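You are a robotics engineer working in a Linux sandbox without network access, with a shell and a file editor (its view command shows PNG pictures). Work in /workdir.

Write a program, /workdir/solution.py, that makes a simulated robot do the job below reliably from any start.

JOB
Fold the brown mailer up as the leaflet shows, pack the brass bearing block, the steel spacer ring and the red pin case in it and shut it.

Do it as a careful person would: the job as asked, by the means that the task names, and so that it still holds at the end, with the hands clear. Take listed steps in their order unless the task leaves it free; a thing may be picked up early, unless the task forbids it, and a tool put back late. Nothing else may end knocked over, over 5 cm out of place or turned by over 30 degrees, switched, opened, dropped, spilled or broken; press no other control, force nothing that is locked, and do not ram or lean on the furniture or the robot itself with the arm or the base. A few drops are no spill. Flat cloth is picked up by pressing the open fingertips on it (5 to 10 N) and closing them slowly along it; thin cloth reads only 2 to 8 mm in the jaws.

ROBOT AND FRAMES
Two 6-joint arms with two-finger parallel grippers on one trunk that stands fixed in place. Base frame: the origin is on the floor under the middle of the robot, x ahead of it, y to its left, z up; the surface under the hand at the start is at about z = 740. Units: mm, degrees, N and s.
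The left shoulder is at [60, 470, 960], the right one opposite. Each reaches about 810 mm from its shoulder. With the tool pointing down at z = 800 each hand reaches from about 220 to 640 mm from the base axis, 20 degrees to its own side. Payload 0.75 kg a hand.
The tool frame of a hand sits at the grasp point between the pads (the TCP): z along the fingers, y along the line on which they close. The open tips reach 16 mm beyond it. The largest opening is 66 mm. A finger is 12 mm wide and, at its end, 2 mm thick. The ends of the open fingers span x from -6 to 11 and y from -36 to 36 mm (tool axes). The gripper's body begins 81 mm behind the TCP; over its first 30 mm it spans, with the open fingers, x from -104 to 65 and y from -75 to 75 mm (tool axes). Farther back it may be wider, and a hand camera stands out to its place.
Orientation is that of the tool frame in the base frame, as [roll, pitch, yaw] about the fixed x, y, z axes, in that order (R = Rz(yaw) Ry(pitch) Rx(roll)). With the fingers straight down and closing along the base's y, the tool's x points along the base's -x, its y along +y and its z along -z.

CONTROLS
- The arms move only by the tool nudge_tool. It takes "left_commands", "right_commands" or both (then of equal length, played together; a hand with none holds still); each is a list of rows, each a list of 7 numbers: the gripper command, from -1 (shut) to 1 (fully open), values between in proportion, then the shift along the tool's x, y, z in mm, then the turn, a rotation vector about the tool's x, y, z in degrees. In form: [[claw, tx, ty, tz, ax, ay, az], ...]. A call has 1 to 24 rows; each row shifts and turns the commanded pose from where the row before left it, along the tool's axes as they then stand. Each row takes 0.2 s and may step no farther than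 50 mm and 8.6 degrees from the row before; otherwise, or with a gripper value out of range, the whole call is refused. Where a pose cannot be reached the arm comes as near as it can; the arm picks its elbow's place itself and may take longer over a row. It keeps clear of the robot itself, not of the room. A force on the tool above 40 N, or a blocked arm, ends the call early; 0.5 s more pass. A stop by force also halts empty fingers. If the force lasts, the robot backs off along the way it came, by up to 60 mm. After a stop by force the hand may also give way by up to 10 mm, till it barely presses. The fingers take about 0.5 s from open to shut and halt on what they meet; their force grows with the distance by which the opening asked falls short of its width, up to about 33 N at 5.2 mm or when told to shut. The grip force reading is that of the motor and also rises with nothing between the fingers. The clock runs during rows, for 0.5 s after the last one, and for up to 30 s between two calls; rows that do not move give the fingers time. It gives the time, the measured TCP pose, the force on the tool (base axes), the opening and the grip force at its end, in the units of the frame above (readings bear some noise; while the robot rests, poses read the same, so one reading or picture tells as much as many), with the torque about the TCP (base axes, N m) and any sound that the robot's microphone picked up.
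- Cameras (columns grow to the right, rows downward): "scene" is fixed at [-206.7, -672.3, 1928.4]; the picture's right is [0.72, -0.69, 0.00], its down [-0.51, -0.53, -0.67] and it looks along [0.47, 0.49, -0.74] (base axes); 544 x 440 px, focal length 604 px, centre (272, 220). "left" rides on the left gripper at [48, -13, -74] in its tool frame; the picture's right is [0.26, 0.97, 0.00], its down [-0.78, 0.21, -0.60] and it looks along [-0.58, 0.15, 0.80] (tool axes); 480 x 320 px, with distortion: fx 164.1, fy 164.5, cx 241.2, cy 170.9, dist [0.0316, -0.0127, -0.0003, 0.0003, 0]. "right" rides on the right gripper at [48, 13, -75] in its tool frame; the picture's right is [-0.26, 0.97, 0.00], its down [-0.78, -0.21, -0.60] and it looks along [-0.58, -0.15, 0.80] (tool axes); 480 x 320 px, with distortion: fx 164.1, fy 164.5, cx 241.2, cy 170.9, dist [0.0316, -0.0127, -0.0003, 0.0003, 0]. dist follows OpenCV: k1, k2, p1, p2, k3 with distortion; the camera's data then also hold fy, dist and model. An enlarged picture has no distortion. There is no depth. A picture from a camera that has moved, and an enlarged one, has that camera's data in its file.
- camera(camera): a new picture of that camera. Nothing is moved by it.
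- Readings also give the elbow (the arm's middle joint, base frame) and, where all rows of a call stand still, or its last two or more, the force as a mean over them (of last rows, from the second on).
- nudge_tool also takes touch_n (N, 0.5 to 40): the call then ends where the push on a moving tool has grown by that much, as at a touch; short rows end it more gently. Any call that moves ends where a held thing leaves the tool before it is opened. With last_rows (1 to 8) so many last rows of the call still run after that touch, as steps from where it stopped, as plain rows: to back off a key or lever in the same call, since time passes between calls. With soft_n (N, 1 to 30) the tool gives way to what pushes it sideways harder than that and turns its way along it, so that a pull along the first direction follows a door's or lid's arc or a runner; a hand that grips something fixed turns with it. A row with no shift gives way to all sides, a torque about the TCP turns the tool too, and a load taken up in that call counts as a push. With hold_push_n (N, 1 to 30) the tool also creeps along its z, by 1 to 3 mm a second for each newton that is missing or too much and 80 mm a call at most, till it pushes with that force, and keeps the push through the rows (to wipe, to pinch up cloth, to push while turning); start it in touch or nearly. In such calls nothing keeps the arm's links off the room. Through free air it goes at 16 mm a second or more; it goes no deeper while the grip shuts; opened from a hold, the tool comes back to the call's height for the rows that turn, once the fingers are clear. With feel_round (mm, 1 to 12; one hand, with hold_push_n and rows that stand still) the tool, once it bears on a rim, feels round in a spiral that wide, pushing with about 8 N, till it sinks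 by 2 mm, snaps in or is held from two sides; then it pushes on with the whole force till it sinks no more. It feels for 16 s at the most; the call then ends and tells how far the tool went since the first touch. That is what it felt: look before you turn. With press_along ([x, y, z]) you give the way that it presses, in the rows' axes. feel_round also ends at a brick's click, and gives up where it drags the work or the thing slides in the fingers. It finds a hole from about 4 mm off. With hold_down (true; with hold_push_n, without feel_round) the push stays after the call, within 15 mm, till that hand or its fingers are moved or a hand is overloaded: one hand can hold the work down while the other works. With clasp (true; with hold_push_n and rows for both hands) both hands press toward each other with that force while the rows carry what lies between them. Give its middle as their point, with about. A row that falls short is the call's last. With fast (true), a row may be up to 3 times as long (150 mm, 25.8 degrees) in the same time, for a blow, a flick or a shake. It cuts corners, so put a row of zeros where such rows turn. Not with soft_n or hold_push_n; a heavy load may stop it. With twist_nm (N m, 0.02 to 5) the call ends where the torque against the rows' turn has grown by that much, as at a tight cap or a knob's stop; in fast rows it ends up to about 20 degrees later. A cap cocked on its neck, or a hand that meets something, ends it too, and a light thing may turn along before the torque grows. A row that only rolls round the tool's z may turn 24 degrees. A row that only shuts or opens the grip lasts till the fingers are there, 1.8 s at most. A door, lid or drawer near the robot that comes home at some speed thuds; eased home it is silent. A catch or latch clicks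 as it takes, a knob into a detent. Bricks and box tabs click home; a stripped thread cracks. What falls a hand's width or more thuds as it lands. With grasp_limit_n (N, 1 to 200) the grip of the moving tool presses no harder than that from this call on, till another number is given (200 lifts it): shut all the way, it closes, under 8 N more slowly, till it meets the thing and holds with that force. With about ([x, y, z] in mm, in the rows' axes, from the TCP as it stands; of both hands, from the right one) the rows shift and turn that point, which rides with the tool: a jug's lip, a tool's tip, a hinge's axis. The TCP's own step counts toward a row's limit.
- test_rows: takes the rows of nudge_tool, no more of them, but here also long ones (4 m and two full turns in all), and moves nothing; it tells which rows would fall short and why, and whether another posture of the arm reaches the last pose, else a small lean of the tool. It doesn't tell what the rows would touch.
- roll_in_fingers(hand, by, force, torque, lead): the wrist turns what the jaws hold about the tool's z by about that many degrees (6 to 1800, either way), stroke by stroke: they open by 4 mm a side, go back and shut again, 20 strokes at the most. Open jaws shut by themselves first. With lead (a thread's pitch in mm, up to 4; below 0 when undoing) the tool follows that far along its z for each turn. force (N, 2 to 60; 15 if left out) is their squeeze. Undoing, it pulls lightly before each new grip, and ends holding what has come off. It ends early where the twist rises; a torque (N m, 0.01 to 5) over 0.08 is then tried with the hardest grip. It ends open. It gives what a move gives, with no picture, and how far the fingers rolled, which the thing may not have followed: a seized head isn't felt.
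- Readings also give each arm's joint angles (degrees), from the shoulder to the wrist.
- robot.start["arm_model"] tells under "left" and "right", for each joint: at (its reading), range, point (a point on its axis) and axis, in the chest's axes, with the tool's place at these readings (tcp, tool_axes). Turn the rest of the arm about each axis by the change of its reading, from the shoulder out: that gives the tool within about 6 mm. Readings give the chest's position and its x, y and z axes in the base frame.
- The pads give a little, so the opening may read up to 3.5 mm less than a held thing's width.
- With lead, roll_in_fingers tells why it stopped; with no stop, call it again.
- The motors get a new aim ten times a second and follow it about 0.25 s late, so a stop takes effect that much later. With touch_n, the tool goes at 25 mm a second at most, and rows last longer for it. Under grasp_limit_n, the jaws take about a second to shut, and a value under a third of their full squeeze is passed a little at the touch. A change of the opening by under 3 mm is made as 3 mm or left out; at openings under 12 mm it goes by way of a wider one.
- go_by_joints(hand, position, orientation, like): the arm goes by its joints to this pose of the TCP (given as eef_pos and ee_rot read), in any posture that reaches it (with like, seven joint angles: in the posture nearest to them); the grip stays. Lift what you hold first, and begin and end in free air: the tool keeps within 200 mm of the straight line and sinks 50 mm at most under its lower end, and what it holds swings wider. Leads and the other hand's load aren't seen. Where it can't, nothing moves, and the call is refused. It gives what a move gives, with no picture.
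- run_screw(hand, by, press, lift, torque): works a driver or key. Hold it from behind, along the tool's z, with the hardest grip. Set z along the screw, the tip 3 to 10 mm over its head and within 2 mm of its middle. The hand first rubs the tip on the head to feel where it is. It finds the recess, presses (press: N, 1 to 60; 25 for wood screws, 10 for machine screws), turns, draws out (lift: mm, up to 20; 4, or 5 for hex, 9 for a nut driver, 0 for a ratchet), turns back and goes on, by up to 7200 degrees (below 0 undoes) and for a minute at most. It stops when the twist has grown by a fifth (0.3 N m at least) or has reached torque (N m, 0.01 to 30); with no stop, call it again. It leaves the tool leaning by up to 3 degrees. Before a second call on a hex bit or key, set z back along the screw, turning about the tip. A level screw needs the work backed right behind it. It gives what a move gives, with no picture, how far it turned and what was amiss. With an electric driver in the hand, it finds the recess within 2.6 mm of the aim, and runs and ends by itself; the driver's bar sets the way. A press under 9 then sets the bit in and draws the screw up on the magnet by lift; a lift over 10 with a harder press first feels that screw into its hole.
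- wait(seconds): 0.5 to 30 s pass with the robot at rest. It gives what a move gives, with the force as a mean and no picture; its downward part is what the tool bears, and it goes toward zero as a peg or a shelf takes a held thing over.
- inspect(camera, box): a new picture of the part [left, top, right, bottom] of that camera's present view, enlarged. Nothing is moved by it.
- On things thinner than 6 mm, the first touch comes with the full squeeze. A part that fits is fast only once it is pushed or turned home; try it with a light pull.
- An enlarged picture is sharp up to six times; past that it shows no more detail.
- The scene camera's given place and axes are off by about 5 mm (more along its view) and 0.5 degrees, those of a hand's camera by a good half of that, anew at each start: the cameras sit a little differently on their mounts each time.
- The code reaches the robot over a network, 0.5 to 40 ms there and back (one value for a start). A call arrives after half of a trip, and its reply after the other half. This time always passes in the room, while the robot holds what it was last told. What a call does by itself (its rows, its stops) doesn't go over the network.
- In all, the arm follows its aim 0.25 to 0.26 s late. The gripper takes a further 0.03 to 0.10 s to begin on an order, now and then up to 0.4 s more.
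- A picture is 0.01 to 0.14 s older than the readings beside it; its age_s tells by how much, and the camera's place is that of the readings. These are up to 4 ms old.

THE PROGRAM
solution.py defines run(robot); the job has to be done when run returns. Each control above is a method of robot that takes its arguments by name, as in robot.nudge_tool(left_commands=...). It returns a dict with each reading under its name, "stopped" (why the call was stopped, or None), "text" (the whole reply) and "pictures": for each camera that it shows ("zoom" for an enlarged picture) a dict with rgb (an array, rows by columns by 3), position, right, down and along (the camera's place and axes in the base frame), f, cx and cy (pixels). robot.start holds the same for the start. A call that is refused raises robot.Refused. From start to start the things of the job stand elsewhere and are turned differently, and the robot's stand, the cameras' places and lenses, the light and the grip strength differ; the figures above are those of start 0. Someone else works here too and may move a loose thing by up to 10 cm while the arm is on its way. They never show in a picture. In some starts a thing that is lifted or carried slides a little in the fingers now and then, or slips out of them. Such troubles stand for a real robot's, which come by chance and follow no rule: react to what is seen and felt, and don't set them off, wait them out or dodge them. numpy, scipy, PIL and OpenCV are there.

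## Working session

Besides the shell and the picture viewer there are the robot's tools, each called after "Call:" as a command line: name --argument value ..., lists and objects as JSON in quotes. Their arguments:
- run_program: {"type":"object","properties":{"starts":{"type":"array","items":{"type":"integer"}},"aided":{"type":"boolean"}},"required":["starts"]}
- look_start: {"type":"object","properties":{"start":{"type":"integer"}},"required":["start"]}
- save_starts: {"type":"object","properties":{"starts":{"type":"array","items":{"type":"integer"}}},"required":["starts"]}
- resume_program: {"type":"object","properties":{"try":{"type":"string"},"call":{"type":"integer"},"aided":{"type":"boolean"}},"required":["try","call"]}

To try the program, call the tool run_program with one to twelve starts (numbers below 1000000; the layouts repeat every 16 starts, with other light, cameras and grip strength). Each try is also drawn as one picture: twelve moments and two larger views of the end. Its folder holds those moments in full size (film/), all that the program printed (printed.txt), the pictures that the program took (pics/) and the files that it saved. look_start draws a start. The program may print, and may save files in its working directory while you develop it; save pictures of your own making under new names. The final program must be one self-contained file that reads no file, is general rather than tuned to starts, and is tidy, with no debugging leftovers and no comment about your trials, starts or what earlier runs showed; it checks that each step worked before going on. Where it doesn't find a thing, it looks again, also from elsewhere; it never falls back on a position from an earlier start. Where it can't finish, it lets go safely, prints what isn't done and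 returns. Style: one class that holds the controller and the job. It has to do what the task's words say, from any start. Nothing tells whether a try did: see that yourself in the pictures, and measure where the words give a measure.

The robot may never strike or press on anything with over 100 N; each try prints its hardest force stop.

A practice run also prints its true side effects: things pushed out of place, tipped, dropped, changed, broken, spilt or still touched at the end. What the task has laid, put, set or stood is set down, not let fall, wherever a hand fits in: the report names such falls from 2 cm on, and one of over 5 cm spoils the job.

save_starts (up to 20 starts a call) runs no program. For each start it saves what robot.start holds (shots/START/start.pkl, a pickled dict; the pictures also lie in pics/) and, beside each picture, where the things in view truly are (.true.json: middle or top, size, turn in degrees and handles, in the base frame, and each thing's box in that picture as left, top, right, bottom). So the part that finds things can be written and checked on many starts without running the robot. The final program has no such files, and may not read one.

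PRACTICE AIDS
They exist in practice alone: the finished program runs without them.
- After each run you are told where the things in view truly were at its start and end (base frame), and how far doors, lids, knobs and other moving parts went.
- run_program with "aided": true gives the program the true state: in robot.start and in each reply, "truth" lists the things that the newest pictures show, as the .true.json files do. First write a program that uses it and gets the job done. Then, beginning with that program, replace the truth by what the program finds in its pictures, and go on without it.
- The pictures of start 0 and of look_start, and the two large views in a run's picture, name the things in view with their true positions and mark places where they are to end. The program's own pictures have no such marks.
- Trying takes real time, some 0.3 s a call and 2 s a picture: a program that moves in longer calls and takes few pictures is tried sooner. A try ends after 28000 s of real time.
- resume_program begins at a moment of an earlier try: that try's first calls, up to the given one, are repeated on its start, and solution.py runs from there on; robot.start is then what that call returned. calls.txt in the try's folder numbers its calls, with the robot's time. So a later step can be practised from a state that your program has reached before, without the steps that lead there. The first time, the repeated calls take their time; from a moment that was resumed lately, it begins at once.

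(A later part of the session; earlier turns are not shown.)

```bash
cd /workdir && cat src/c_see.py
```

```text
    # ---------------------------------------------------------------- vision

    def view(self, camera, zoom_on=None, half=300):
        """Take a picture, free of distortion; of the scene, enlarged round a point if one is given."""
        if zoom_on is None:
            shot = self.call("camera", camera=camera)["pictures"][camera]
        else:
            whole = self.overview
            ray = np.asarray(zoom_on) - whole["position"]
            scale = whole["f"] / (ray @ whole["along"])
            middle = np.array([whole["cx"] + scale * ray @ whole["right"], whole["cy"] + scale * ray @ whole["down"]])
            size = np.array(whole["rgb"].shape[1::-1], float)
            span = size / 2 * min(1, 2 * half * scale / size[1])
            middle = np.clip(middle, span, size - span)
            shot = self.call("inspect", camera=camera, box=[*(middle - span), *(middle + span)])["pictures"]["zoom"]
        return self.develop(camera, shot)

    def develop(self, camera, shot):
        """Work out a picture's colours against the table's: its warmth is 0 on the table and 1 on the card."""
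        lens = np.array([[shot["f"], 0, shot["cx"] - 0.5], [0, shot.get("fy") or shot["f"], shot["cy"] - 0.5], [0, 0, 1]])
        rgb = np.asarray(shot["rgb"], np.uint8)
        if shot.get("dist") is not None:
            rgb = cv2.undistort(rgb, lens, np.array(shot["dist"], float))
        light = np.log(cv2.GaussianBlur(rgb.astype(np.float32), (0, 0), 0.7) + 6)
        lit = light.max(2) > np.log(40)
        bluish = light[lit & ((light - self.cast[camera]) @ (1, 0, -1) < 0.17)]
        if len(bluish) > 0.05 * lit.size:
            self.cast[camera] = np.median(bluish - bluish[:, 1:2], 0) + np.median(bluish[:, 1])
        red, green, blue = np.moveaxis(light - self.cast[camera], 2, 0)
        warmth = (red - blue) / 0.8
        card = lit & (warmth > 0.77) & (warmth < 1.45)
        return {"camera": camera, "rgb": rgb, "lens": lens, "light": light, "warmth": warmth, "green": green - (red + blue) / 2,
                "shine": green, "vote": card.astype(np.float32) - (lit & (warmth < 0.22)),
                "given": frame(np.array([shot["right"], shot["down"], shot["along"]]).T, shot["position"]),
                "angles": self.read_angles(camera) if camera in HANDS else None}

    def eye(self, view, offset=None, mount=None):
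        """The true place of a picture's camera."""
        camera = view["camera"]
        pose = view["given"] @ nudge(self.mount[camera] if mount is None else mount)
        if camera in HANDS:
            true = view["angles"] + (self.offset[camera] if offset is None else offset)
            pose = self.chain(camera, true)[0] @ np.linalg.inv(self.chain(camera, view["angles"])[0]) @ pose
        return pose

    @staticmethod
    def project(view, eye, points):
        """Pixels and depths of points."""
        local = (points - eye[:3, 3]) @ eye[:3, :3] @ view["lens"].T
        return local[..., :2] / np.maximum(local[..., 2:], 1), local[..., 2]

    def panel_frames(self, shape):
        frames = {"floor": self.base_of(shape) @ frame(origin=CARD / 2 * Z)}
        for name in HINGES:
            parent, point, axis, _ = PANELS[name]
            frames[name] = frames[parent] @ turn(axis, shape[name], point)
        return frames

    def edges(self, shape):
        """The rims of both faces of all panels, and the rims' directions, in the base frame."""
        frames = np.array(list(self.panel_frames(shape).values()))[self.rim_panel, :3]
        middle = np.einsum("nij,nj->ni", frames[..., :3], self.rim) + frames[..., 3]
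        face = frames[..., 2] * (CARD / 2 - 0.2)
        return np.stack([middle + face, middle - face]), np.einsum("nij,nj->ni", frames[..., :3], self.rim_way)

    def silhouette(self, view, eye, rims):
        pixels, depth = self.project(view, eye, rims)
        mask = np.zeros(view["vote"].shape, np.uint8)
        pixels = np.round(pixels * 8).astype(np.int32)
        for k in range(len(PANELS)):
            seen = pixels[(depth > 20) & (self.rim_panel == k)]
            if len(seen) > 2:
                cv2.fillConvexPoly(mask, cv2.convexHull(seen), 1, cv2.LINE_8, 3)
        return mask

    def overlap(self, views, eyes, shape):
        """How well the mailer's silhouettes cover the card's colour and spare the table's."""
        rims = self.edges(shape)[0]
        return sum(float(view["vote"].ravel() @ self.silhouette(view, eye, rims).ravel()) for view, eye in zip(views, eyes))

    @staticmethod
    def climb(score, x, steps, rounds=4):
        """Raise a score by steps along each coordinate, halving them from round to round."""
        x, best = np.array(x, float), score(x)
        for level in range(rounds):
            for _ in range(8):
                before = best
                for k in np.flatnonzero(steps):
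                    for sign in (1, -1):
                        trial = x.copy()
                        trial[k] += sign * steps[k] / 2 ** level
                        value = score(trial)
                        if value > best:
                            x, best = trial, value
                            break
                if best == before:
                    break
        return x

    @staticmethod
    def find_steps(image, pixels, normals, width, inner, outer):
        """Where the image falls, from over inner to under outer, along normals near the pixels."""
        taps = np.arange(-width - 3, width + 3.01, 0.5)
        spots = pixels[:, None] + normals[:, None] * taps[:, None]
        values = map_coordinates(image, [spots[..., 1], spots[..., 0]], order=1, cval=np.nan)
        fall = np.nan_to_num(values[:, 4:-8] - values[:, 8:-4])
        fall *= (values[:, :-12] > inner) & (values[:, 12:] < outer)
        peak, rows = np.clip(fall.argmax(1), 1, fall.shape[1] - 2), np.arange(len(pixels))
        a, b, c = fall[rows, peak - 1], fall[rows, peak], fall[rows, peak + 1]
        shift = taps[6 + peak] + np.clip(0.25 * (a - c) / np.minimum(a - 2 * b + c, -1e-6), -0.3, 0.3) * (a * c > 0)
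        return (b > 0.2) & (b >= np.maximum(a, c)), pixels + normals * shift[:, None]

    def match(self, view, eye, shape, width):
        """Pair points of the mailer's silhouette with the card's edges in a picture."""
        rims, ways = self.edges(shape)
        mask = self.silhouette(view, eye, rims)
        pixels, depth = self.project(view, eye, rims)
        tangent = self.project(view, eye, rims[0] + ways)[0] - pixels[0]
        normals = unit(tangent[:, ::-1] * (1, -1) + 1e-9)
        inside = [map_coordinates(mask, (pixels.mean(0) + reach * normals).T[::-1], order=0, cval=2)
                  for sign in (1, -1) for reach in [sign * (2 + np.abs(((pixels[0] - pixels[1]) * normals).sum(1, keepdims=True)) / 2)]]
        index = np.flatnonzero((inside[0] + inside[1] == 1) & (depth.min(0) > 30))
        normals = normals[index] * np.where(inside[0][index], -1, 1)[:, None]
        face = (((pixels[1] - pixels[0])[index] * normals).sum(1) > 0).astype(int)
        found, spots = self.find_steps(view["warmth"], pixels[face, index], normals, width, 0.72, 0.3)
        return face[found], index[found], spots[found], normals[found]

    def refine(self, views, build, x, mean, spread, widths):
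        """Fit the numbers x, from which build makes the cameras' places and the mailer's shape, to the edges.

        Gives the numbers, their standard deviations and the count of edge points that fit.
        """
        for width in widths:
            eyes, shape = build(x)
            pairs = [self.match(view, eye, shape, width) for view, eye in zip(views, eyes)]

            def misses(x):
                eyes, shape = build(x)
                rims = self.edges(shape)[0]
                return np.concatenate([((self.project(view, eye, rims[face, index])[0] - spots) * normals).sum(1)
                                       for view, eye, (face, index, spots, normals) in zip(views, eyes, pairs)])

            for _ in range(3):
                miss = misses(x)
                slopes = np.array([misses(x + step) - miss for step in np.eye(len(x)) * 0.02]).T / 0.02
                weight = 0.5 / (1 + (miss / (width / 3.5)) ** 2) ** 2
                normal = slopes.T * weight @ slopes + np.diag(spread ** -2.0)
                x = x - np.linalg.solve(normal, slopes.T @ (weight * miss) + (x - mean) / spread ** 2)
        return x, np.sqrt(np.diag(np.linalg.inv(normal))), int((np.abs(miss) < 1).sum())

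    def plan(self, view, image, low, high, cell, height):
        """A map of what an image of a view shows in a level plane, and the cells' places."""
        grid = np.stack(np.meshgrid(*(np.arange(a, b, cell) for a, b in zip(low, high)), indexing="ij"), -1)
        pixels, depth = self.project(view, self.eye(view), np.dstack([grid, np.full(grid.shape[:2], TABLE + height)]))
        pixels[depth < 20] = -9
        return cv2.remap(image.astype(np.float32), pixels.astype(np.float32), None, cv2.INTER_LINEAR), grid

    def search_blank(self, view):
        """Where the flat blank lies in a picture of the whole table."""
        cell, reach = 4, 360
        plan, grid = self.plan(view, view["vote"], (-300, -900), (1200, 900), cell, 0)
        best = (0, None)
        for yaw in range(-180, 180, 4):
            stencil = np.zeros((2 * reach // cell,) * 2, np.uint8)
            for *_, outline in PANELS.values():
                corners = (np.array(outline) @ rotation(yaw * Z)[:2, :2].T + reach) / cell
                cv2.fillConvexPoly(stencil, np.round(corners[:, ::-1] * 8).astype(np.int32), 1, cv2.LINE_8, 3)
            _, score, _, (j, i) = cv2.minMaxLoc(cv2.matchTemplate(plan, stencil.astype(np.float32), cv2.TM_CCORR))
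            if score > max(best[0], 0.4 * stencil.sum()):
                best = (score, dict(zip(PLACE, [*(grid[i, j] + float(reach)), float(yaw)])))
        return best[1]

    @staticmethod
    def item_votes(view, name):
        """1 where a picture shows an item's colour, -1 where it shows table or card."""
        warmth, green, shine = view["warmth"], view["green"], view["shine"]
        own = {BLOCK: (green > 0.16) & (warmth > 1.15), CASE: green < -0.13,
               RING: (np.abs(warmth - 0.37) < 0.13) & (np.abs(green) < 0.06) & (shine > -0.6)}[name]
        return np.where(own & (shine > -1.5), 1, -np.abs(view["vote"]))

    def search_item(self, view, name):
        """How well an item's shape and colour match a picture at best, from 0 to 1, and where."""
        length, width, height = ITEMS[name]
        cell, reach = 2.5, 60
        plan, grid = self.plan(view, self.item_votes(view, name), (100, -630), (900, 630), cell, height)
        cells = np.stack(np.meshgrid(*[np.arange(-reach, reach + 1, cell)] * 2, indexing="ij"), -1)
        best = (0, None)
        for yaw in (0,) if name == RING else range(0, 180, 10):
            along, across = np.abs(cells @ rotation(yaw * Z)[:2, :2]).transpose(2, 0, 1)
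            radius = np.hypot(along, across)
            out = radius - width / 2 if name == RING else np.maximum(along - length / 2, across - width / 2)
            hole = radius < {RING: 13, BLOCK: 8, CASE: 0}[name]
            parts = [(out < -1) & ~hole, (out > 3) & (out < 13)] + [radius < 8] * (name == RING)
            body, band, *bore = (cv2.matchTemplate(plan, np.float32(part / part.sum()), cv2.TM_CCORR) for part in parts)
            _, score, _, (j, i) = cv2.minMaxLoc(np.min([2 * body, (body - band) / 2, -2 * band] + [0.8 - hollow for hollow in bore], 0))
            if score > best[0]:
                best = (score, np.array([*(grid[i, j] + reach), yaw]))
        return best

    def fit_item(self, view, name, place):
        """Shift and turn an item till its silhouette covers its colour in a picture."""
        length, width, height = ITEMS[name]
        if name == RING:
            corners = [width / 2 * way(azimuth, 0) + height * Z for azimuth in range(0, 360, 15)]
        else:
            cut = 7 * (name == BLOCK)
            corners = [(sx * x, sy * y, z) for x, y in ((length / 2, width / 2 - cut), (length / 2 - cut, width / 2))
                       for sx in (1, -1) for sy in (1, -1) for z in (0, height)]
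        votes, eye = self.item_votes(view, name), self.eye(view)

        def score(place):
            pixels = self.project(view, eye, carry(frame(rotation(place[2] * Z), (*place[:2], TABLE)), corners))[0]
            mask = np.zeros(votes.shape, np.uint8)
            cv2.fillConvexPoly(mask, cv2.convexHull(np.round(pixels * 8).astype(np.int32)), 1, cv2.LINE_8, 3)
            return votes[mask > 0].sum()

        return self.climb(score, place, (3, 3, 4 * (name != RING)), 3)

    def spot(self, name, *views):
        """Update an item's place from the picture that shows it best; tells whether any does."""
        score, place, view = max(((*self.search_item(view, name), view) for view in views), key=lambda found: found[0])
        if score > 0.45:
            self.items[name] = self.fit_item(view, name, place)
        return score > 0.45

    def misfit(self, view, eye, shape):
        """The share of the mailer's pixels in a picture that speak against a shape."""
        mask = self.silhouette(view, eye, self.edges(shape)[0])
        inside, near = cv2.erode(mask, np.ones((5, 5))) > 0, cv2.dilate(mask, np.ones((41, 41))) > cv2.dilate(mask, np.ones((5, 5)))
        return ((view["vote"][inside] < 0).sum() + (view["vote"][near] > 0).sum()) / (1 + (view["vote"][inside] > 0).sum())

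    def search_mailer(self, views):
        """Find the mailer roughly, in the shape it is taken to have, after it has been moved."""
        eyes = [self.eye(view) for view in views]

        def score(place):
            return self.overlap(views, eyes, self.shape | dict(zip(PLACE, place)))

        last = np.array([self.shape[name] for name in PLACE])
        grid = itertools.product(range(-160, 161, 40), range(-200, 201, 40), range(-60, 61, 15))
        best = sorted((last + shift for shift in grid), key=score)[-3:]
        self.shape.update(zip(PLACE, max((self.climb(score, place, (20, 20, 8), 3) for place in best), key=score).tolist()))

    def fit_mailer(self, views, **spreads):
        """Update the mailer's place and the named hinges from pictures, the scene's first; tells whether they fit."""
        spreads = {"x": 12, "y": 12, "yaw": 4} | spreads
        names, eyes = list(spreads), [self.eye(view) for view in views]
        mean, spread = np.array([self.shape[name] for name in names], float), np.array(list(spreads.values()), float)

        def build(x):
            return eyes, self.shape | dict(zip(names, x))

        def score(x):
            return self.overlap(views, *build(x)) - 8 * (((x - mean) / spread) ** 2).sum()

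        x = self.climb(score, mean, np.r_[spread[:3], 0 * spread[3:]], 1)
        for k in range(3, len(x)):
            x = max([x] + [np.r_[x[:k], angle, x[k + 1:]] for angle in range(0, 100, 14)], key=score)
        x = self.climb(score, x, np.where(spread > 3, np.minimum(spread, 12), 0), 3)
        x, self.doubt, count = self.refine(views, build, x, mean, spread, (7, 4, 2.5))
        self.shape.update(zip(names, x.tolist()))
        return count > 40 and self.misfit(views[0], eyes[0], self.shape) < 0.2

    def calibrate(self, views):
        """Find the joints' offsets and the cameras' errors from pictures of the flat blank."""
        def build(x, views=views):
            offset, mount = dict(zip(HANDS, x[3:15].reshape(2, 6))), dict(zip(self.mount, x[15:].reshape(3, 6)))
            return ([self.eye(view, offset.get(view["camera"]), mount[view["camera"]]) for view in views],
                    self.shape | dict(zip(PLACE, x)))

        spread = np.array([50, 50, 10] + [1, 0.5, 0.5, 2.5, 2, 4] * 2 + [4, 4, 4, 0.4, 0.4, 0.4] * 2 + [5, 5, 9, 0.5, 0.5, 0.5])
        mean = np.r_[self.shape["x"], self.shape["y"], self.shape["yaw"], np.zeros(30)]
        x = mean
        for k, hand in enumerate(HANDS):
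            own, steps = [view for view in views if view["camera"] == hand], np.zeros(33)
            steps[3 + 6 * k:9 + 6 * k], steps[15 + 6 * k:18 + 6 * k] = (1, 0, 0.5, 3, 2, 4), 5
            x = self.climb(lambda x: self.overlap(own, *build(x, own)) - 50 * (((x - mean) / spread) ** 2).sum(), x, steps, 2)
        x, _, count = self.refine(views, build, x, mean, spread, (14, 9, 5, 3, 2))
        if count < 60 * len(views):
            raise Trouble("the blank's outline does not fit the pictures")
        self.offset, self.mount = dict(zip(HANDS, x[3:15].reshape(2, 6))), dict(zip(self.mount, x[15:].reshape(3, 6)))
        self.shape.update(zip(PLACE, x.tolist()))
        for hand in HANDS:
            self.tip[hand] = TIP + self.find_fingertips([view for view in views if view["camera"] == hand])
            self.goal[hand] = self.read_angles(hand) + self.offset[hand]
            self.aim[hand] = self.where(hand)

    def find_fingertips(self, views):
        """How far the open fingertips lie off their nominal place, as their hand's camera sees them."""
        view, hand = views[0], views[0]["camera"]
        dark = -np.max([view["light"].max(2) for view in views], 0)
        eye = np.linalg.inv(self.chain(hand, view["angles"] + self.offset[hand])[0]) @ self.eye(view)
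        points, outward = [], []
        for sign, outline in zip((SIDE[hand], -SIDE[hand]), FINGER_ENDS):
            rim, ways = along_outline(outline, 1, closed=False)
            points.append(rim * (1, sign, 1) + TIP[2] * Z)
            outward.append(np.cross(ways, Z) * (1, sign, 1))
        points, outward, shift = np.vstack(points), np.vstack(outward), self.mount[hand][:3] @ eye[:3, :3].T / 2
        for width in (12, 7, 4, 2):
            pixels = self.project(view, eye, points + shift)[0]
            tangent = self.project(view, eye, points + shift + np.cross(Z, outward))[0] - pixels
            normals = unit(tangent[:, ::-1] * (1, -1))
            normals *= np.sign((normals * (self.project(view, eye, points + shift + outward)[0] - pixels)).sum(1))[:, None]
            found, spots = self.find_steps(dark, pixels, normals, width, -np.log(60), -np.log(60))
            shift = least_squares(lambda s: np.r_[((self.project(view, eye, points + s)[0] - spots) * normals).sum(1)[found], s / 2],
                                  shift, loss="soft_l1", f_scale=0.5).x
        return shift
```

```bash
cd /workdir && cat src/d_job.py
```

```text
    # ------------------------------------------------------- basic handlings

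    def standby(self, hand):
        """The pose, beside and above the mailer, from which a hand's camera looks at it."""
        centre = frame(origin=(np.clip(self.shape["x"], 310, 430), np.clip(self.shape["y"], -70, 70), TABLE))
        return self.pose(hand, (20, 280, 200), 90, 60, 0, centre)

    def reach(self, poses, grip):
        """Go to poses by way of the standby places, where the hands have room to turn."""
        places = {hand: self.standby(hand)[:3, 3] for hand in poses}
        self.move({hand: frame(self.aim[hand][:3, :3], place) for hand, place in places.items()}, mm=42)
        for hand in self.adrift & set(poses):
            self.swing(hand, self.standby(hand))
        self.travel({hand: frame(poses[hand][:3, :3], place) for hand, place in places.items()}, dict.fromkeys(poses, grip))
        self.move(poses, mm=42)

    def retire(self, *hands):
        self.reach({hand: self.standby(hand) for hand in hands}, 66)

    def mailer_views(self, *hands):
        return [self.view("scene", carry(self.box, (60, 0, 30)))] + [self.view(hand) for hand in hands]

    def look(self, **spreads):
        """Stand back and measure the mailer's place and the named hinges; search for it if it is not where it was."""
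        self.retire(*HANDS)
        expected = dict(self.shape)
        if self.fit_mailer(self.mailer_views(*HANDS), **spreads):
            return
        self.shape = expected
        self.search_mailer(self.overlook())
        self.retire(*HANDS)
        if not self.fit_mailer(self.mailer_views(*HANDS), **(self.free_hinges() | spreads)):
            raise Trouble("the mailer does not look as it should")

    def free_hinges(self):
        """The spreads of all hinges that may have moved."""
        return {name: 8 for name in HINGES if name in ("front", "back", "lid") or 5 < self.shape[name] < 85}

    def glance(self, *hands, **spreads):
        """Measure the mailer from where the hands are."""
        if not self.fit_mailer(self.mailer_views(*hands), **spreads):
            raise Trouble("the mailer is not where it should be")

    def overlook(self):
        """Take both hands up to the table's sides; gives pictures of the whole table."""
        for hand in HANDS:
            self.swing(hand, self.pose(hand, (320, 480, 1020), 90, 90, 90, np.eye(4)))
        return self.table_views()

    def table_views(self):
        return [self.view("scene", (480, 300 * s, TABLE)) for s in (1, -1)] + [self.view(hand) for hand in HANDS]

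    def survey(self):
        """Find the flat blank, use it to gauge the arms and the cameras, and find the items."""
        table = self.overlook()
        found = self.search_blank(self.view("scene"))
        if not found:
            raise Trouble("the blank is not to be seen")
        self.shape.update(found)
        views = [self.view("scene", carry(self.box, (80, 0, 0)), 310)]
        self.fit_mailer(views)
        centre = frame(origin=(max(self.shape["x"], 290), self.shape["y"], TABLE))
        for stance in (((70, 210, 170), 90, 81, 90), ((160, 150, 120), 60, 39, 110), ((30, 210, 110), 90, 39, 90),
                       ((90, 170, 130), 90, 57, 0), ((70, 150, 140), 153, 64, -106)):
            self.move({hand: self.pose(hand, *stance, centre) for hand in HANDS}, rest=1)
            views += [self.view(hand) for hand in HANDS]
        self.calibrate(views)
        for name in ITEMS:
            if not self.spot(name, *table):
                self.find(name)

    def require(self, hinge, low, high=180):
        if not low <= self.shape[hinge] <= high:
            raise Trouble(f"the {hinge} panel stands at {self.shape[hinge]:.0f} degrees")

    def resting(self, hand, pose, height):
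        """A pose shifted up or down till the fingertips' lowest corner is at a height over the table."""
        half = self.grip[hand] / 2 + 1.5
        lowest = carry(pose, [(x, y, 0) for x in (-5, 5) for y in (-half, half)])[:, 2].min()
        return frame(origin=(TABLE + height - lowest) * Z) @ pose

    def lower_tip(self, hand, *stance, opening=66):
        """The pose with the lower finger's tip at a point."""
        pose = self.pose(hand, *stance)
        return pose @ frame(origin=(opening / 2 + 1) * np.sign(pose[2, 1]) * Y)

    def hold(self, hand, x, y, elevation, force=12, above=40, height=CARD, azimuth=90):
        """Press the mailer down with the shut fingertips, from the hand's own side."""
        self.grip[hand] = 0
        pose = self.pose(hand, (x, y, 0), azimuth, elevation, 90)
        self.reach({hand: self.resting(hand, pose, height + above)}, 0)
        self.move({hand: self.resting(hand, pose, height + 8)})
        self.move({hand: self.resting(hand, pose, height - 0.5)}, mm=5)
        for _ in range(4):
            spot = frame(origin=(self.where(hand) - self.aim[hand])[2, 3] * Z) @ self.aim[hand]
            self.move({hand: spot}, pushes={hand: -force * Z})
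            if (spot - self.where(hand))[2, 3] < 0.15 * force:
                break

    def pry(self, hand, hinge, azimuth, radius, angle, force, roll, above=60):
        """Break the crease of a flap that lies flat: press a pad on its edge and lift it by friction."""
        def at(reach, angle, height=0):
            return self.lower_tip(hand, hinge + reach * way(azimuth, angle) + height * Z, azimuth, 78, roll)

        def inward(angle):
            return -way(azimuth, angle, SIDE[hand])

        def press(path, forces, mm):
            against = [bearing - 0.7 * np.multiply(force, (1, 1, 0)) for force in forces]
            self.move({hand: path, holder: self.aim[holder]}, pushes={hand: forces, holder: against}, mm=mm)

        holder = OTHER[hand]
        bearing = self.push[holder][2] * Z
        self.reach({hand: at(radius + 16, 0, above)}, 66)
        self.move({hand: at(radius + 13, 0, 7)})
        self.settle(hand, within=2)
        press([at(radius + 13, 0, -1), at(radius - 2, 0, -1), at(radius - 2, 0)],
              [-3 * Z, -2 * Z + 4 * inward(0), -Z + force * inward(0)], 3.5)
        self.show('edge', *HANDS)
        angles = np.linspace(0, angle, 6)[1:]
        press([at(radius - 2, a) for a in angles], [1.5 * Z + force * inward(a) for a in angles], 4)
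        self.show('pried', *HANDS)
        press([at(radius, angle), at(radius + 20, angle - 4)], np.zeros((2, 3)), 32)

    def let_go(self, *hands, height=60):
        self.move({hand: [self.aim[hand], self.shifted(hand, height * Z)] for hand in hands})

    def withdraw(self, hand, distance):
        """Ease off, and draw a hand back along its fingers."""
        self.move({hand: [self.aim[hand], self.shifted(hand, 9 * Z), self.shifted(hand, 9 * Z) @ frame(origin=-distance * Z)]})

    def in_notch(self, hand, along, across, height):
        """The pose of shut fingertips between back ear and wing: upright, but for a lean that the arm's reach needs."""
        pose = self.pose(hand, (along, across, 0), 90, 90, 90)
        inward = (self.arm[hand]["points"][0] - pose[:3, 3]) * (1, 1, 0)
        lean = np.clip((np.linalg.norm(inward) - 535) / 3.3, 0, 50)
        return self.resting(hand, turn(np.cross(Z, unit(inward)), lean, pose[:3, 3]) @ pose, height)

    def slide(self, x, y, yaw):
        """Slide the flat blank to a place, caged by fingertips that wipe over the table."""
        def poses(along, across, heights):
            return {hand: self.in_notch(hand, along, across, height) for hand, height in zip(HANDS, np.broadcast_to(heights, 2))}

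        self.grip = dict.fromkeys(HANDS, 0)
        self.travel(poses(148.5, 139, 60))
        self.move(poses(148.5, 139, 9))
        self.settle(*HANDS, within=1.5)
        self.move(poses(147, 133, -2.5), mm=4)
        table = np.array([(self.where(hand) - self.aim[hand])[2, 3] for hand in HANDS]) - 2.5
        self.move(poses(147, 133, table))
        self.adrift.update(HANDS)
        self.move(poses(143, 118, table), mm=4, hold_push_n=1.5)
        start = np.array([self.shape[name] for name in PLACE])
        shift = (x, y, yaw) - start
        shift += np.clip(shift, (0, -9, -1.5), (0, 9, 1.5))  # for the play in the notches
        for share in (1 / 3, 2 / 3, 1):
            self.shape.update(zip(PLACE, (start + share * shift).tolist()))
            self.move(poses(143, 118, table), mm=6, degrees=2, hold_push_n=1.5)
        self.show('slid', *HANDS)
        self.move({hand: [poses(145, 127, 6)[hand], poses(146, 132, 70)[hand]] for hand in HANDS})

    # ------------------------------------------------------------------- job

    def on_lid(self, hand, angle, y=80):
        """The pose in which a hand pinches the lid across its wing, with the back wall at an angle."""
        return self.pose(hand, (214, y, CARD / 2), 80, 0, -90, self.box @ folded("back", angle))

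    def pinch_lid(self, hand):
        self.reach({hand: self.on_lid(hand, self.shape["back"], 200)}, 50)
        self.move({hand: self.on_lid(hand, self.shape["back"])}, mm=24)
        self.move({}, {hand: 0}, rest=5, grasp_limit_n=15)

    def lift_back(self):
        """Get a finger under the left wing, lift lid and back wall by it, and take hold of the lid."""
        def under(y, z, elevation, angle=0):
            return self.box @ folded("back", angle) @ np.linalg.inv(self.box) @ self.lower_tip("left", (218, y, z), 90, elevation, -90)

        if self.shape["left wing"] < 7:
            self.hold("right", 215, 5, 60, above=70)
            self.glance("left")
            self.pry("left", np.array([218, 97.3, 0]), 90, 63.7, 33, 7.5, 90)
            self.let_go(*HANDS, height=40)
        self.hold("right", -10, 87, 44, above=30)
        self.travel({"left": under(185, 90, 50)}, {"left": 66})
        self.move({"left": under(185, 40, 38)})
        self.glance("left", **{"left wing": 8})
        self.require("left wing", 5)
        self.move({"left": [under(172, 6, 38), under(155, 4.5, 38), under(124, 4.5, 38)]}, mm=8)
        self.move({"left": [under(120, -1, 34, 8), under(105, -1, 25, 16), under(90, -1, 15, 28)]}, mm=12)
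        self.show('28', *HANDS)
        self.move({"left": [under(80, -1, 8, 40)] + [self.on_lid("left", angle) for angle in (65, 85, 103)]})
        self.move({}, {"left": 0}, rest=5, grasp_limit_n=15)
        self.show('pinch', *HANDS)
        self.move({"left": [self.on_lid("left", angle) for angle in (90, 76)]})
        self.withdraw("right", 130)

    def raise_back(self):
        """Stand the back wall up, draw the mailer out by it, and bend it right over, so that it stays up."""
        if self.shape["back"] < 35:
            self.lift_back()
        else:
            self.pinch_lid("left")
        self.shape.update(x=462, y=15, yaw=6)
        self.move({"left": self.on_lid("left", 76)}, mm=16)
        self.move({"left": [self.on_lid("left", angle) for angle in (85, 100, 115, 130, 147)]})
        self.show('147', 'left')
        self.call("wait", seconds=7)
        self.move({"left": [self.on_lid("left", angle) for angle in (130, 115, 100, 82)]})
        self.release("left", 50, self.on_lid("left", 82, 200))
        self.shape.update(back=80, y=10, yaw=3)
        self.look(back=8, lid=5)
        self.require("back", 66)

    def raise_front(self):
        """Tip the floor up by the lid to get a finger under the front wall, and bend that right over, so that it stays up."""
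        def at(x, z, elevation):
            return self.lower_tip("left", (x, 22, z), 180, elevation, -90, opening=opening)

        def on_arc(angle, radius, elevation):
            x, _, z = carry(folded("front", angle), (-66.5 - radius, 0, -2))
            return at(x, z, elevation)

        def sweep(*angles):
            self.move({"left": [on_arc(angle, 54, min(62, 44 + angle / 7)) for angle in angles]}, mm=9,
                      pushes={"left": [angle / 50 * way(0, 90 - angle) for angle in angles]})

        def tipped(angle):
            return self.box @ folded("back", -angle) @ np.linalg.inv(self.box) @ level

        flat = self.shape["front"] < 20
        opening = 66 if flat else 0
        self.pinch_lid("right")
        self.shape.update(x=458, y=-15, yaw=-11)
        self.move({"right": self.on_lid("right", self.shape["back"])}, mm=12, degrees=3)
        self.reach({"left": at(-152, 60, 60)}, opening)
        self.glance("left")
        level = self.aim["right"]
        if flat:
            self.move({"right": [tipped(angle) for angle in (8, 16, 23)]}, mm=12)
            self.peek('scene'); self.show('tipped', *HANDS)
            self.move({"left": [at(-150, 5, 58), at(-126, 4.5, 54)]}, mm=12)
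            self.move({"right": [tipped(angle) for angle in (16, 8, 5)]}, mm=12)
        self.release("right", 50, self.aim["right"] @ frame(origin=-120 * Z))
        if flat:
            self.hold("right", -25, 77, 44)
            self.glance("left", front=8)
            self.require("front", 4.5)
            self.move({"left": [on_arc(angle, 56, 50) for angle in (8, 22, 42, 22)]}, mm=9)
            self.peek('scene'); self.show('broken', *HANDS)
            self.let_go("right", height=30)
        self.hold("right", 28, 80, 44, force=14)
        self.glance("left", front=8)
        sweep(*[angle for angle in (25, 50, 80, 110, 132) if angle > self.shape["front"] - 25])
        self.show('132', *HANDS)
        self.shape["front"] = 122
        self.glance("left")
        sweep(140, 152)
        self.peek('scene'); self.show('152', *HANDS)
        self.call("wait", seconds=30)
        self.peek('scene'); self.show('held', *HANDS)
        self.move({"left": [on_arc(120, 54, 60), on_arc(90, 54, 55), on_arc(62, 58, 55), on_arc(55, 130, 70)]}, mm=16)
        self.withdraw("right", 130)
        self.shape["front"] = 80
        self.look(front=8, back=4)
        self.require("front", 66)

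    def on_front(self, hand, angle, radius=54):
        """The pose in which a hand pinches the front wall from above, with the wall at an angle."""
        return self.pose(hand, (-66.5 - radius, 52, CARD / 2), 152, 0, 90, self.box @ folded("front", angle))

    def clamp_front(self, hand, angle=85, **place):
        """Pinch the front wall, draw the mailer to a place, and bear down on it to steady it for the other hand."""
        self.reach({hand: self.on_front(hand, self.shape["front"], 150)}, 40)
        self.move({hand: self.on_front(hand, self.shape["front"])}, mm=20)
        self.move({}, {hand: 0}, rest=4, grasp_limit_n=20)
        self.shape.update(place)
        self.move({hand: self.on_front(hand, angle)}, mm=12, degrees=3)
        self.move({hand: self.aim[hand]}, pushes={hand: -9 * Z})
        self.shape["front"] = angle
        self.show('clamp', hand)

    def clamp_lid(self, hand):
        """Pinch the lid and bear down on it, to steady the mailer and its back wall."""
        self.pinch_lid(hand)
        angles = np.linspace(self.shape["back"], 95, 4)
        self.move({hand: [self.on_lid(hand, angle) for angle in angles]}, pushes={hand: [-6 * way(0, angle) for angle in angles]}, mm=10)
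        self.show('lid', hand)

    def release(self, hand, opening, *path):
        """Open a hand before it eases off, and take it away."""
        bearing = self.push[hand] @ self.box[:3, :3]
        self.move({hand: [self.aim[hand]] * 3 + list(path)}, {hand: opening}, pushes={hand: [bearing] * 2 + [0 * Z] * (1 + len(path))})

    def unclamp_lid(self, hand):
        self.release(hand, 50, self.on_lid(hand, 87, 200))

    def unclamp(self, hand):
        self.release(hand, 32, self.shifted(hand, (-12, 0, 90)))

    def fold_ear(self, hand, end):
        """Bend an ear right round into the box and keep it there, so that it stays nearly square."""
        e = {"front": -1, "back": 1}[end]

        def on_arc(angle, radius=44, rise=0):
            point = carry(folded(f"left {end} ear", self.shape[end] + 3, angle), (79 * e, 104.8 + radius, -5)) + rise * Z
            share = np.clip(angle / 143, 0, 1)
            return self.pose(hand, point, 90 - e * (18 - 30 * share), 44, 35 * share - 132)

        self.reach({hand: on_arc(-10, 120, 60)}, 0)
        self.move({hand: [on_arc(-15, 85), on_arc(-22, 48)]})
        self.move({hand: [on_arc(angle) for angle in (10, 40, 70, 100, 125, 141 - 5 * e)]}, mm=12)
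        self.show(end + ' ear', hand)
        self.call("wait", seconds=6)
        self.move({hand: [on_arc(120), on_arc(85), on_arc(55, 60), on_arc(25, 110, 50)]})
        self.shape[f"{hand} {end} ear"] = 78

    def fold_ears(self, hand):
        ears = {f"{hand} {end} ear": 10 for end in ("front", "back")}
        self.clamp_front(OTHER[hand], x=450, y=0, yaw=0)
        self.glance(hand, front=4)
        for end in ("front", "back"):
            if self.shape[f"{hand} {end} ear"] < 65:
                self.fold_ear(hand, end)
        self.unclamp(OTHER[hand])
        self.look(front=5, back=5, **ears)
        for ear in ears:
            self.require(ear, 65)

    def side_pose(self, hand, y, z, elevation, finger, x=-10):
        """A pose for work on a side wall, leaning away from the lid, with the outer (1) or inner (-1) fingertip at a point."""
        lean = turn(Y, -20 * min(1, elevation / 90), np.array([x, 0, z]))
        pose = self.pose(hand, (x, y, z), 90, elevation, 90, self.box @ lean)
        return pose @ frame(origin=finger * np.sign(pose[:3, 1] @ self.box[:3, :3] @ way(270, 90 - elevation, SIDE[hand])) * Y)

    def raise_side(self, hand):
        """While the other hand tips the mailer up, get a finger under a side flap, and stand that up against the ears."""
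        def on_arc(angle, radius):
            return self.side_pose(hand, *carry(folded("left outer", angle), (0, 108.3 + radius, -1))[1:], 38, 34)

        other = OTHER[hand]
        level = self.aim[other]
        self.reach({hand: self.side_pose(hand, 285, 30, 38, 34)}, 66)
        self.glance(hand)
        self.move({other: self.box @ turn(Y, 9, 68 * X) @ np.linalg.inv(self.box) @ level}, mm=12, degrees=3)
        self.peek('scene'); self.show('tipped', *HANDS)
        self.move({hand: [self.side_pose(hand, y, z, 38, 34) for y, z in ((272, 5), (244, 4.5))]}, mm=10)
        self.move({other: [level, level]}, pushes={other: [0 * Z, -9 * Z]}, mm=12, degrees=3)
        self.peek('scene'); self.show('lowered', *HANDS)
        self.move({hand: self.side_pose(hand, 226, 4.5, 38, 34)}, mm=10)
        self.show('scoop', hand)
        self.move({hand: [on_arc(angle, 118) for angle in (20, 40, 60, 80, 100)]}, mm=16)
        self.show('up', hand)
        self.call("wait", seconds=3)
        self.move({hand: [on_arc(75, 118), on_arc(50, 120), on_arc(30, 130), on_arc(25, 195)]})
        self.shape[hand + " outer"] = 48
        self.glance(hand, **{hand + " outer": 10, hand + " top": 8})
        self.require(hand + " outer", 30)

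    def bend_side(self, hand):
        """Push the side flap up again and bend its inner wall level across the ears."""
        def on_inner(outer, fold, radius, elevation, off=2):
            point = carry(folded("left inner", outer, min(fold, 90), max(fold - 90, 0)), (0, 188.1 + radius, -off))
            return self.side_pose(hand, *point[1:], elevation, -34)

        outer, fold = self.shape[hand + " outer"], self.shape[hand + " top"] + self.shape[hand + " inner"]
        self.move({hand: [on_inner(outer, fold, 110, 50, 25), on_inner(outer, fold, 35, 50, 22)]}, {hand: 66})
        self.move({hand: [on_inner((outer + 92) / 2, fold, 30, 52), on_inner(92, fold + 10, 26, 60),
                          on_inner(92, 50, 23, 66), on_inner(92, 80, 22, 68)]}, mm=14)
        self.shape.update({hand + " outer": 90, hand + " top": 42, hand + " inner": 38, hand + " front ear": 90, hand + " back ear": 90})
        self.peek('scene'); self.show('flat', hand)

    def close_side(self, hand):
        """Roll the inner wall down with one finger while the other backs the outer wall, and work its tabs into their slots.

        With the double wall squeezed, tilting the hand inward draws the inner wall down.
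        """
        def roll(*steps, mm):
            self.move({hand: [self.side_pose(hand, y, z, elevation, -opening / 2) for y, z, elevation, opening, _ in steps]},
                      {hand: [step[3] for step in steps]}, {hand: [-step[4] * SIDE[hand] * Y for step in steps]},
                      mm=mm, grasp_limit_n=200)

        roll((79, 76, 68, 50, 1), (79, 74, 68, 32, 3), mm=2.5)
        self.peek('scene'); self.show('closed', hand)
        roll((81, 64, 74, 30, 4), (82, 50, 84, 28, 4), mm=5)
        self.peek('scene'); self.show('half', hand)
        roll((86, 36, 93, 27, 3), (93, 27, 101, 27, 0), mm=5)
        self.peek('scene'); self.show('rolled', hand)
        self.move({hand: self.side_pose(hand, 108, 27, 102, 0)}, {hand: 0}, mm=2, rest=4)
        self.peek('scene'); self.show('squeezed', hand)
        for _ in range(4):
            if self.clicks:
                break
            self.move({hand: self.side_pose(hand, 104, 27, 86, 0)}, degrees=3)
            self.peek('scene'); self.show('back', hand)
            self.move({hand: [self.side_pose(hand, 107, 27, 99, 0), self.side_pose(hand, 113, 27, 108, 0)]},
                      pushes={hand: -5 * Z}, degrees=2)
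            self.peek('scene'); self.show('sheared', hand)
        if not self.clicks:
            raise Trouble(f"the {hand} tabs did not click home")
        self.move({}, {hand: 45}, rest=1)
        self.move({hand: [self.side_pose(hand, 105, 40, 92, 0), self.side_pose(hand, 105, 110, 88, 0)]})
        self.shape.update({f"{hand} {name}": 90 for name in ("outer", "top", "inner", "front ear", "back ear")}, front=88, back=90)

    def clamp_side(self, hand):
        """Pinch a finished side wall and bear down on it."""
        self.reach({hand: self.side_pose(hand, 105, 110, 88, 0)}, 45)
        self.move({hand: self.side_pose(hand, 105, 40, 90, 0)})
        self.move({}, {hand: 0}, rest=3, grasp_limit_n=200)
        self.move({hand: self.where(hand)}, pushes={hand: -10 * Z})

    def fold_side(self, hand):
        """Make a double side wall, with the other hand steadying the mailer."""
        other = OTHER[hand]
        first = self.shape[other + " outer"] < 80
        self.clamp_front(other, 92, x=450, y=0, yaw=0)
        if self.shape[hand + " outer"] < 30:
            self.clicks = 0
            self.raise_side(hand)
        else:
            self.glance(hand)
        self.bend_side(hand)
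        self.unclamp(other)
        self.retire(other)
        self.glance(other, back=5, front=4)
        (self.clamp_lid if first else self.clamp_side)(other)
        self.close_side(hand)
        self.retire(hand)
        if first:
            self.unclamp_lid(other)
        else:
            self.move({other: self.aim[other]})
            self.release(other, 40, self.shifted(other, 80 * Z))
        self.look(front=4, back=4, **{hand + " outer": 4})
        self.require(hand + " outer", 82)

    def seat_sides(self):
        """Press both side walls down, so that their tabs go all the way in."""
        def poses(y, z):
            return {hand: self.pose(hand, (-10, y, z), 90, 35, 90) for hand in HANDS}

        self.reach(poses(100, 105), 0)
        self.move(poses(100, 79), mm=8)
        self.move(poses(100, 76), pushes=dict.fromkeys(HANDS, -12 * Z), rest=2)
        self.peek('scene'); self.show('seat', *HANDS)
        self.move({hand: [poses(100, 78)[hand], poses(110, 115)[hand]] for hand in HANDS})
        self.look(front=3, back=3, lid=4)
```

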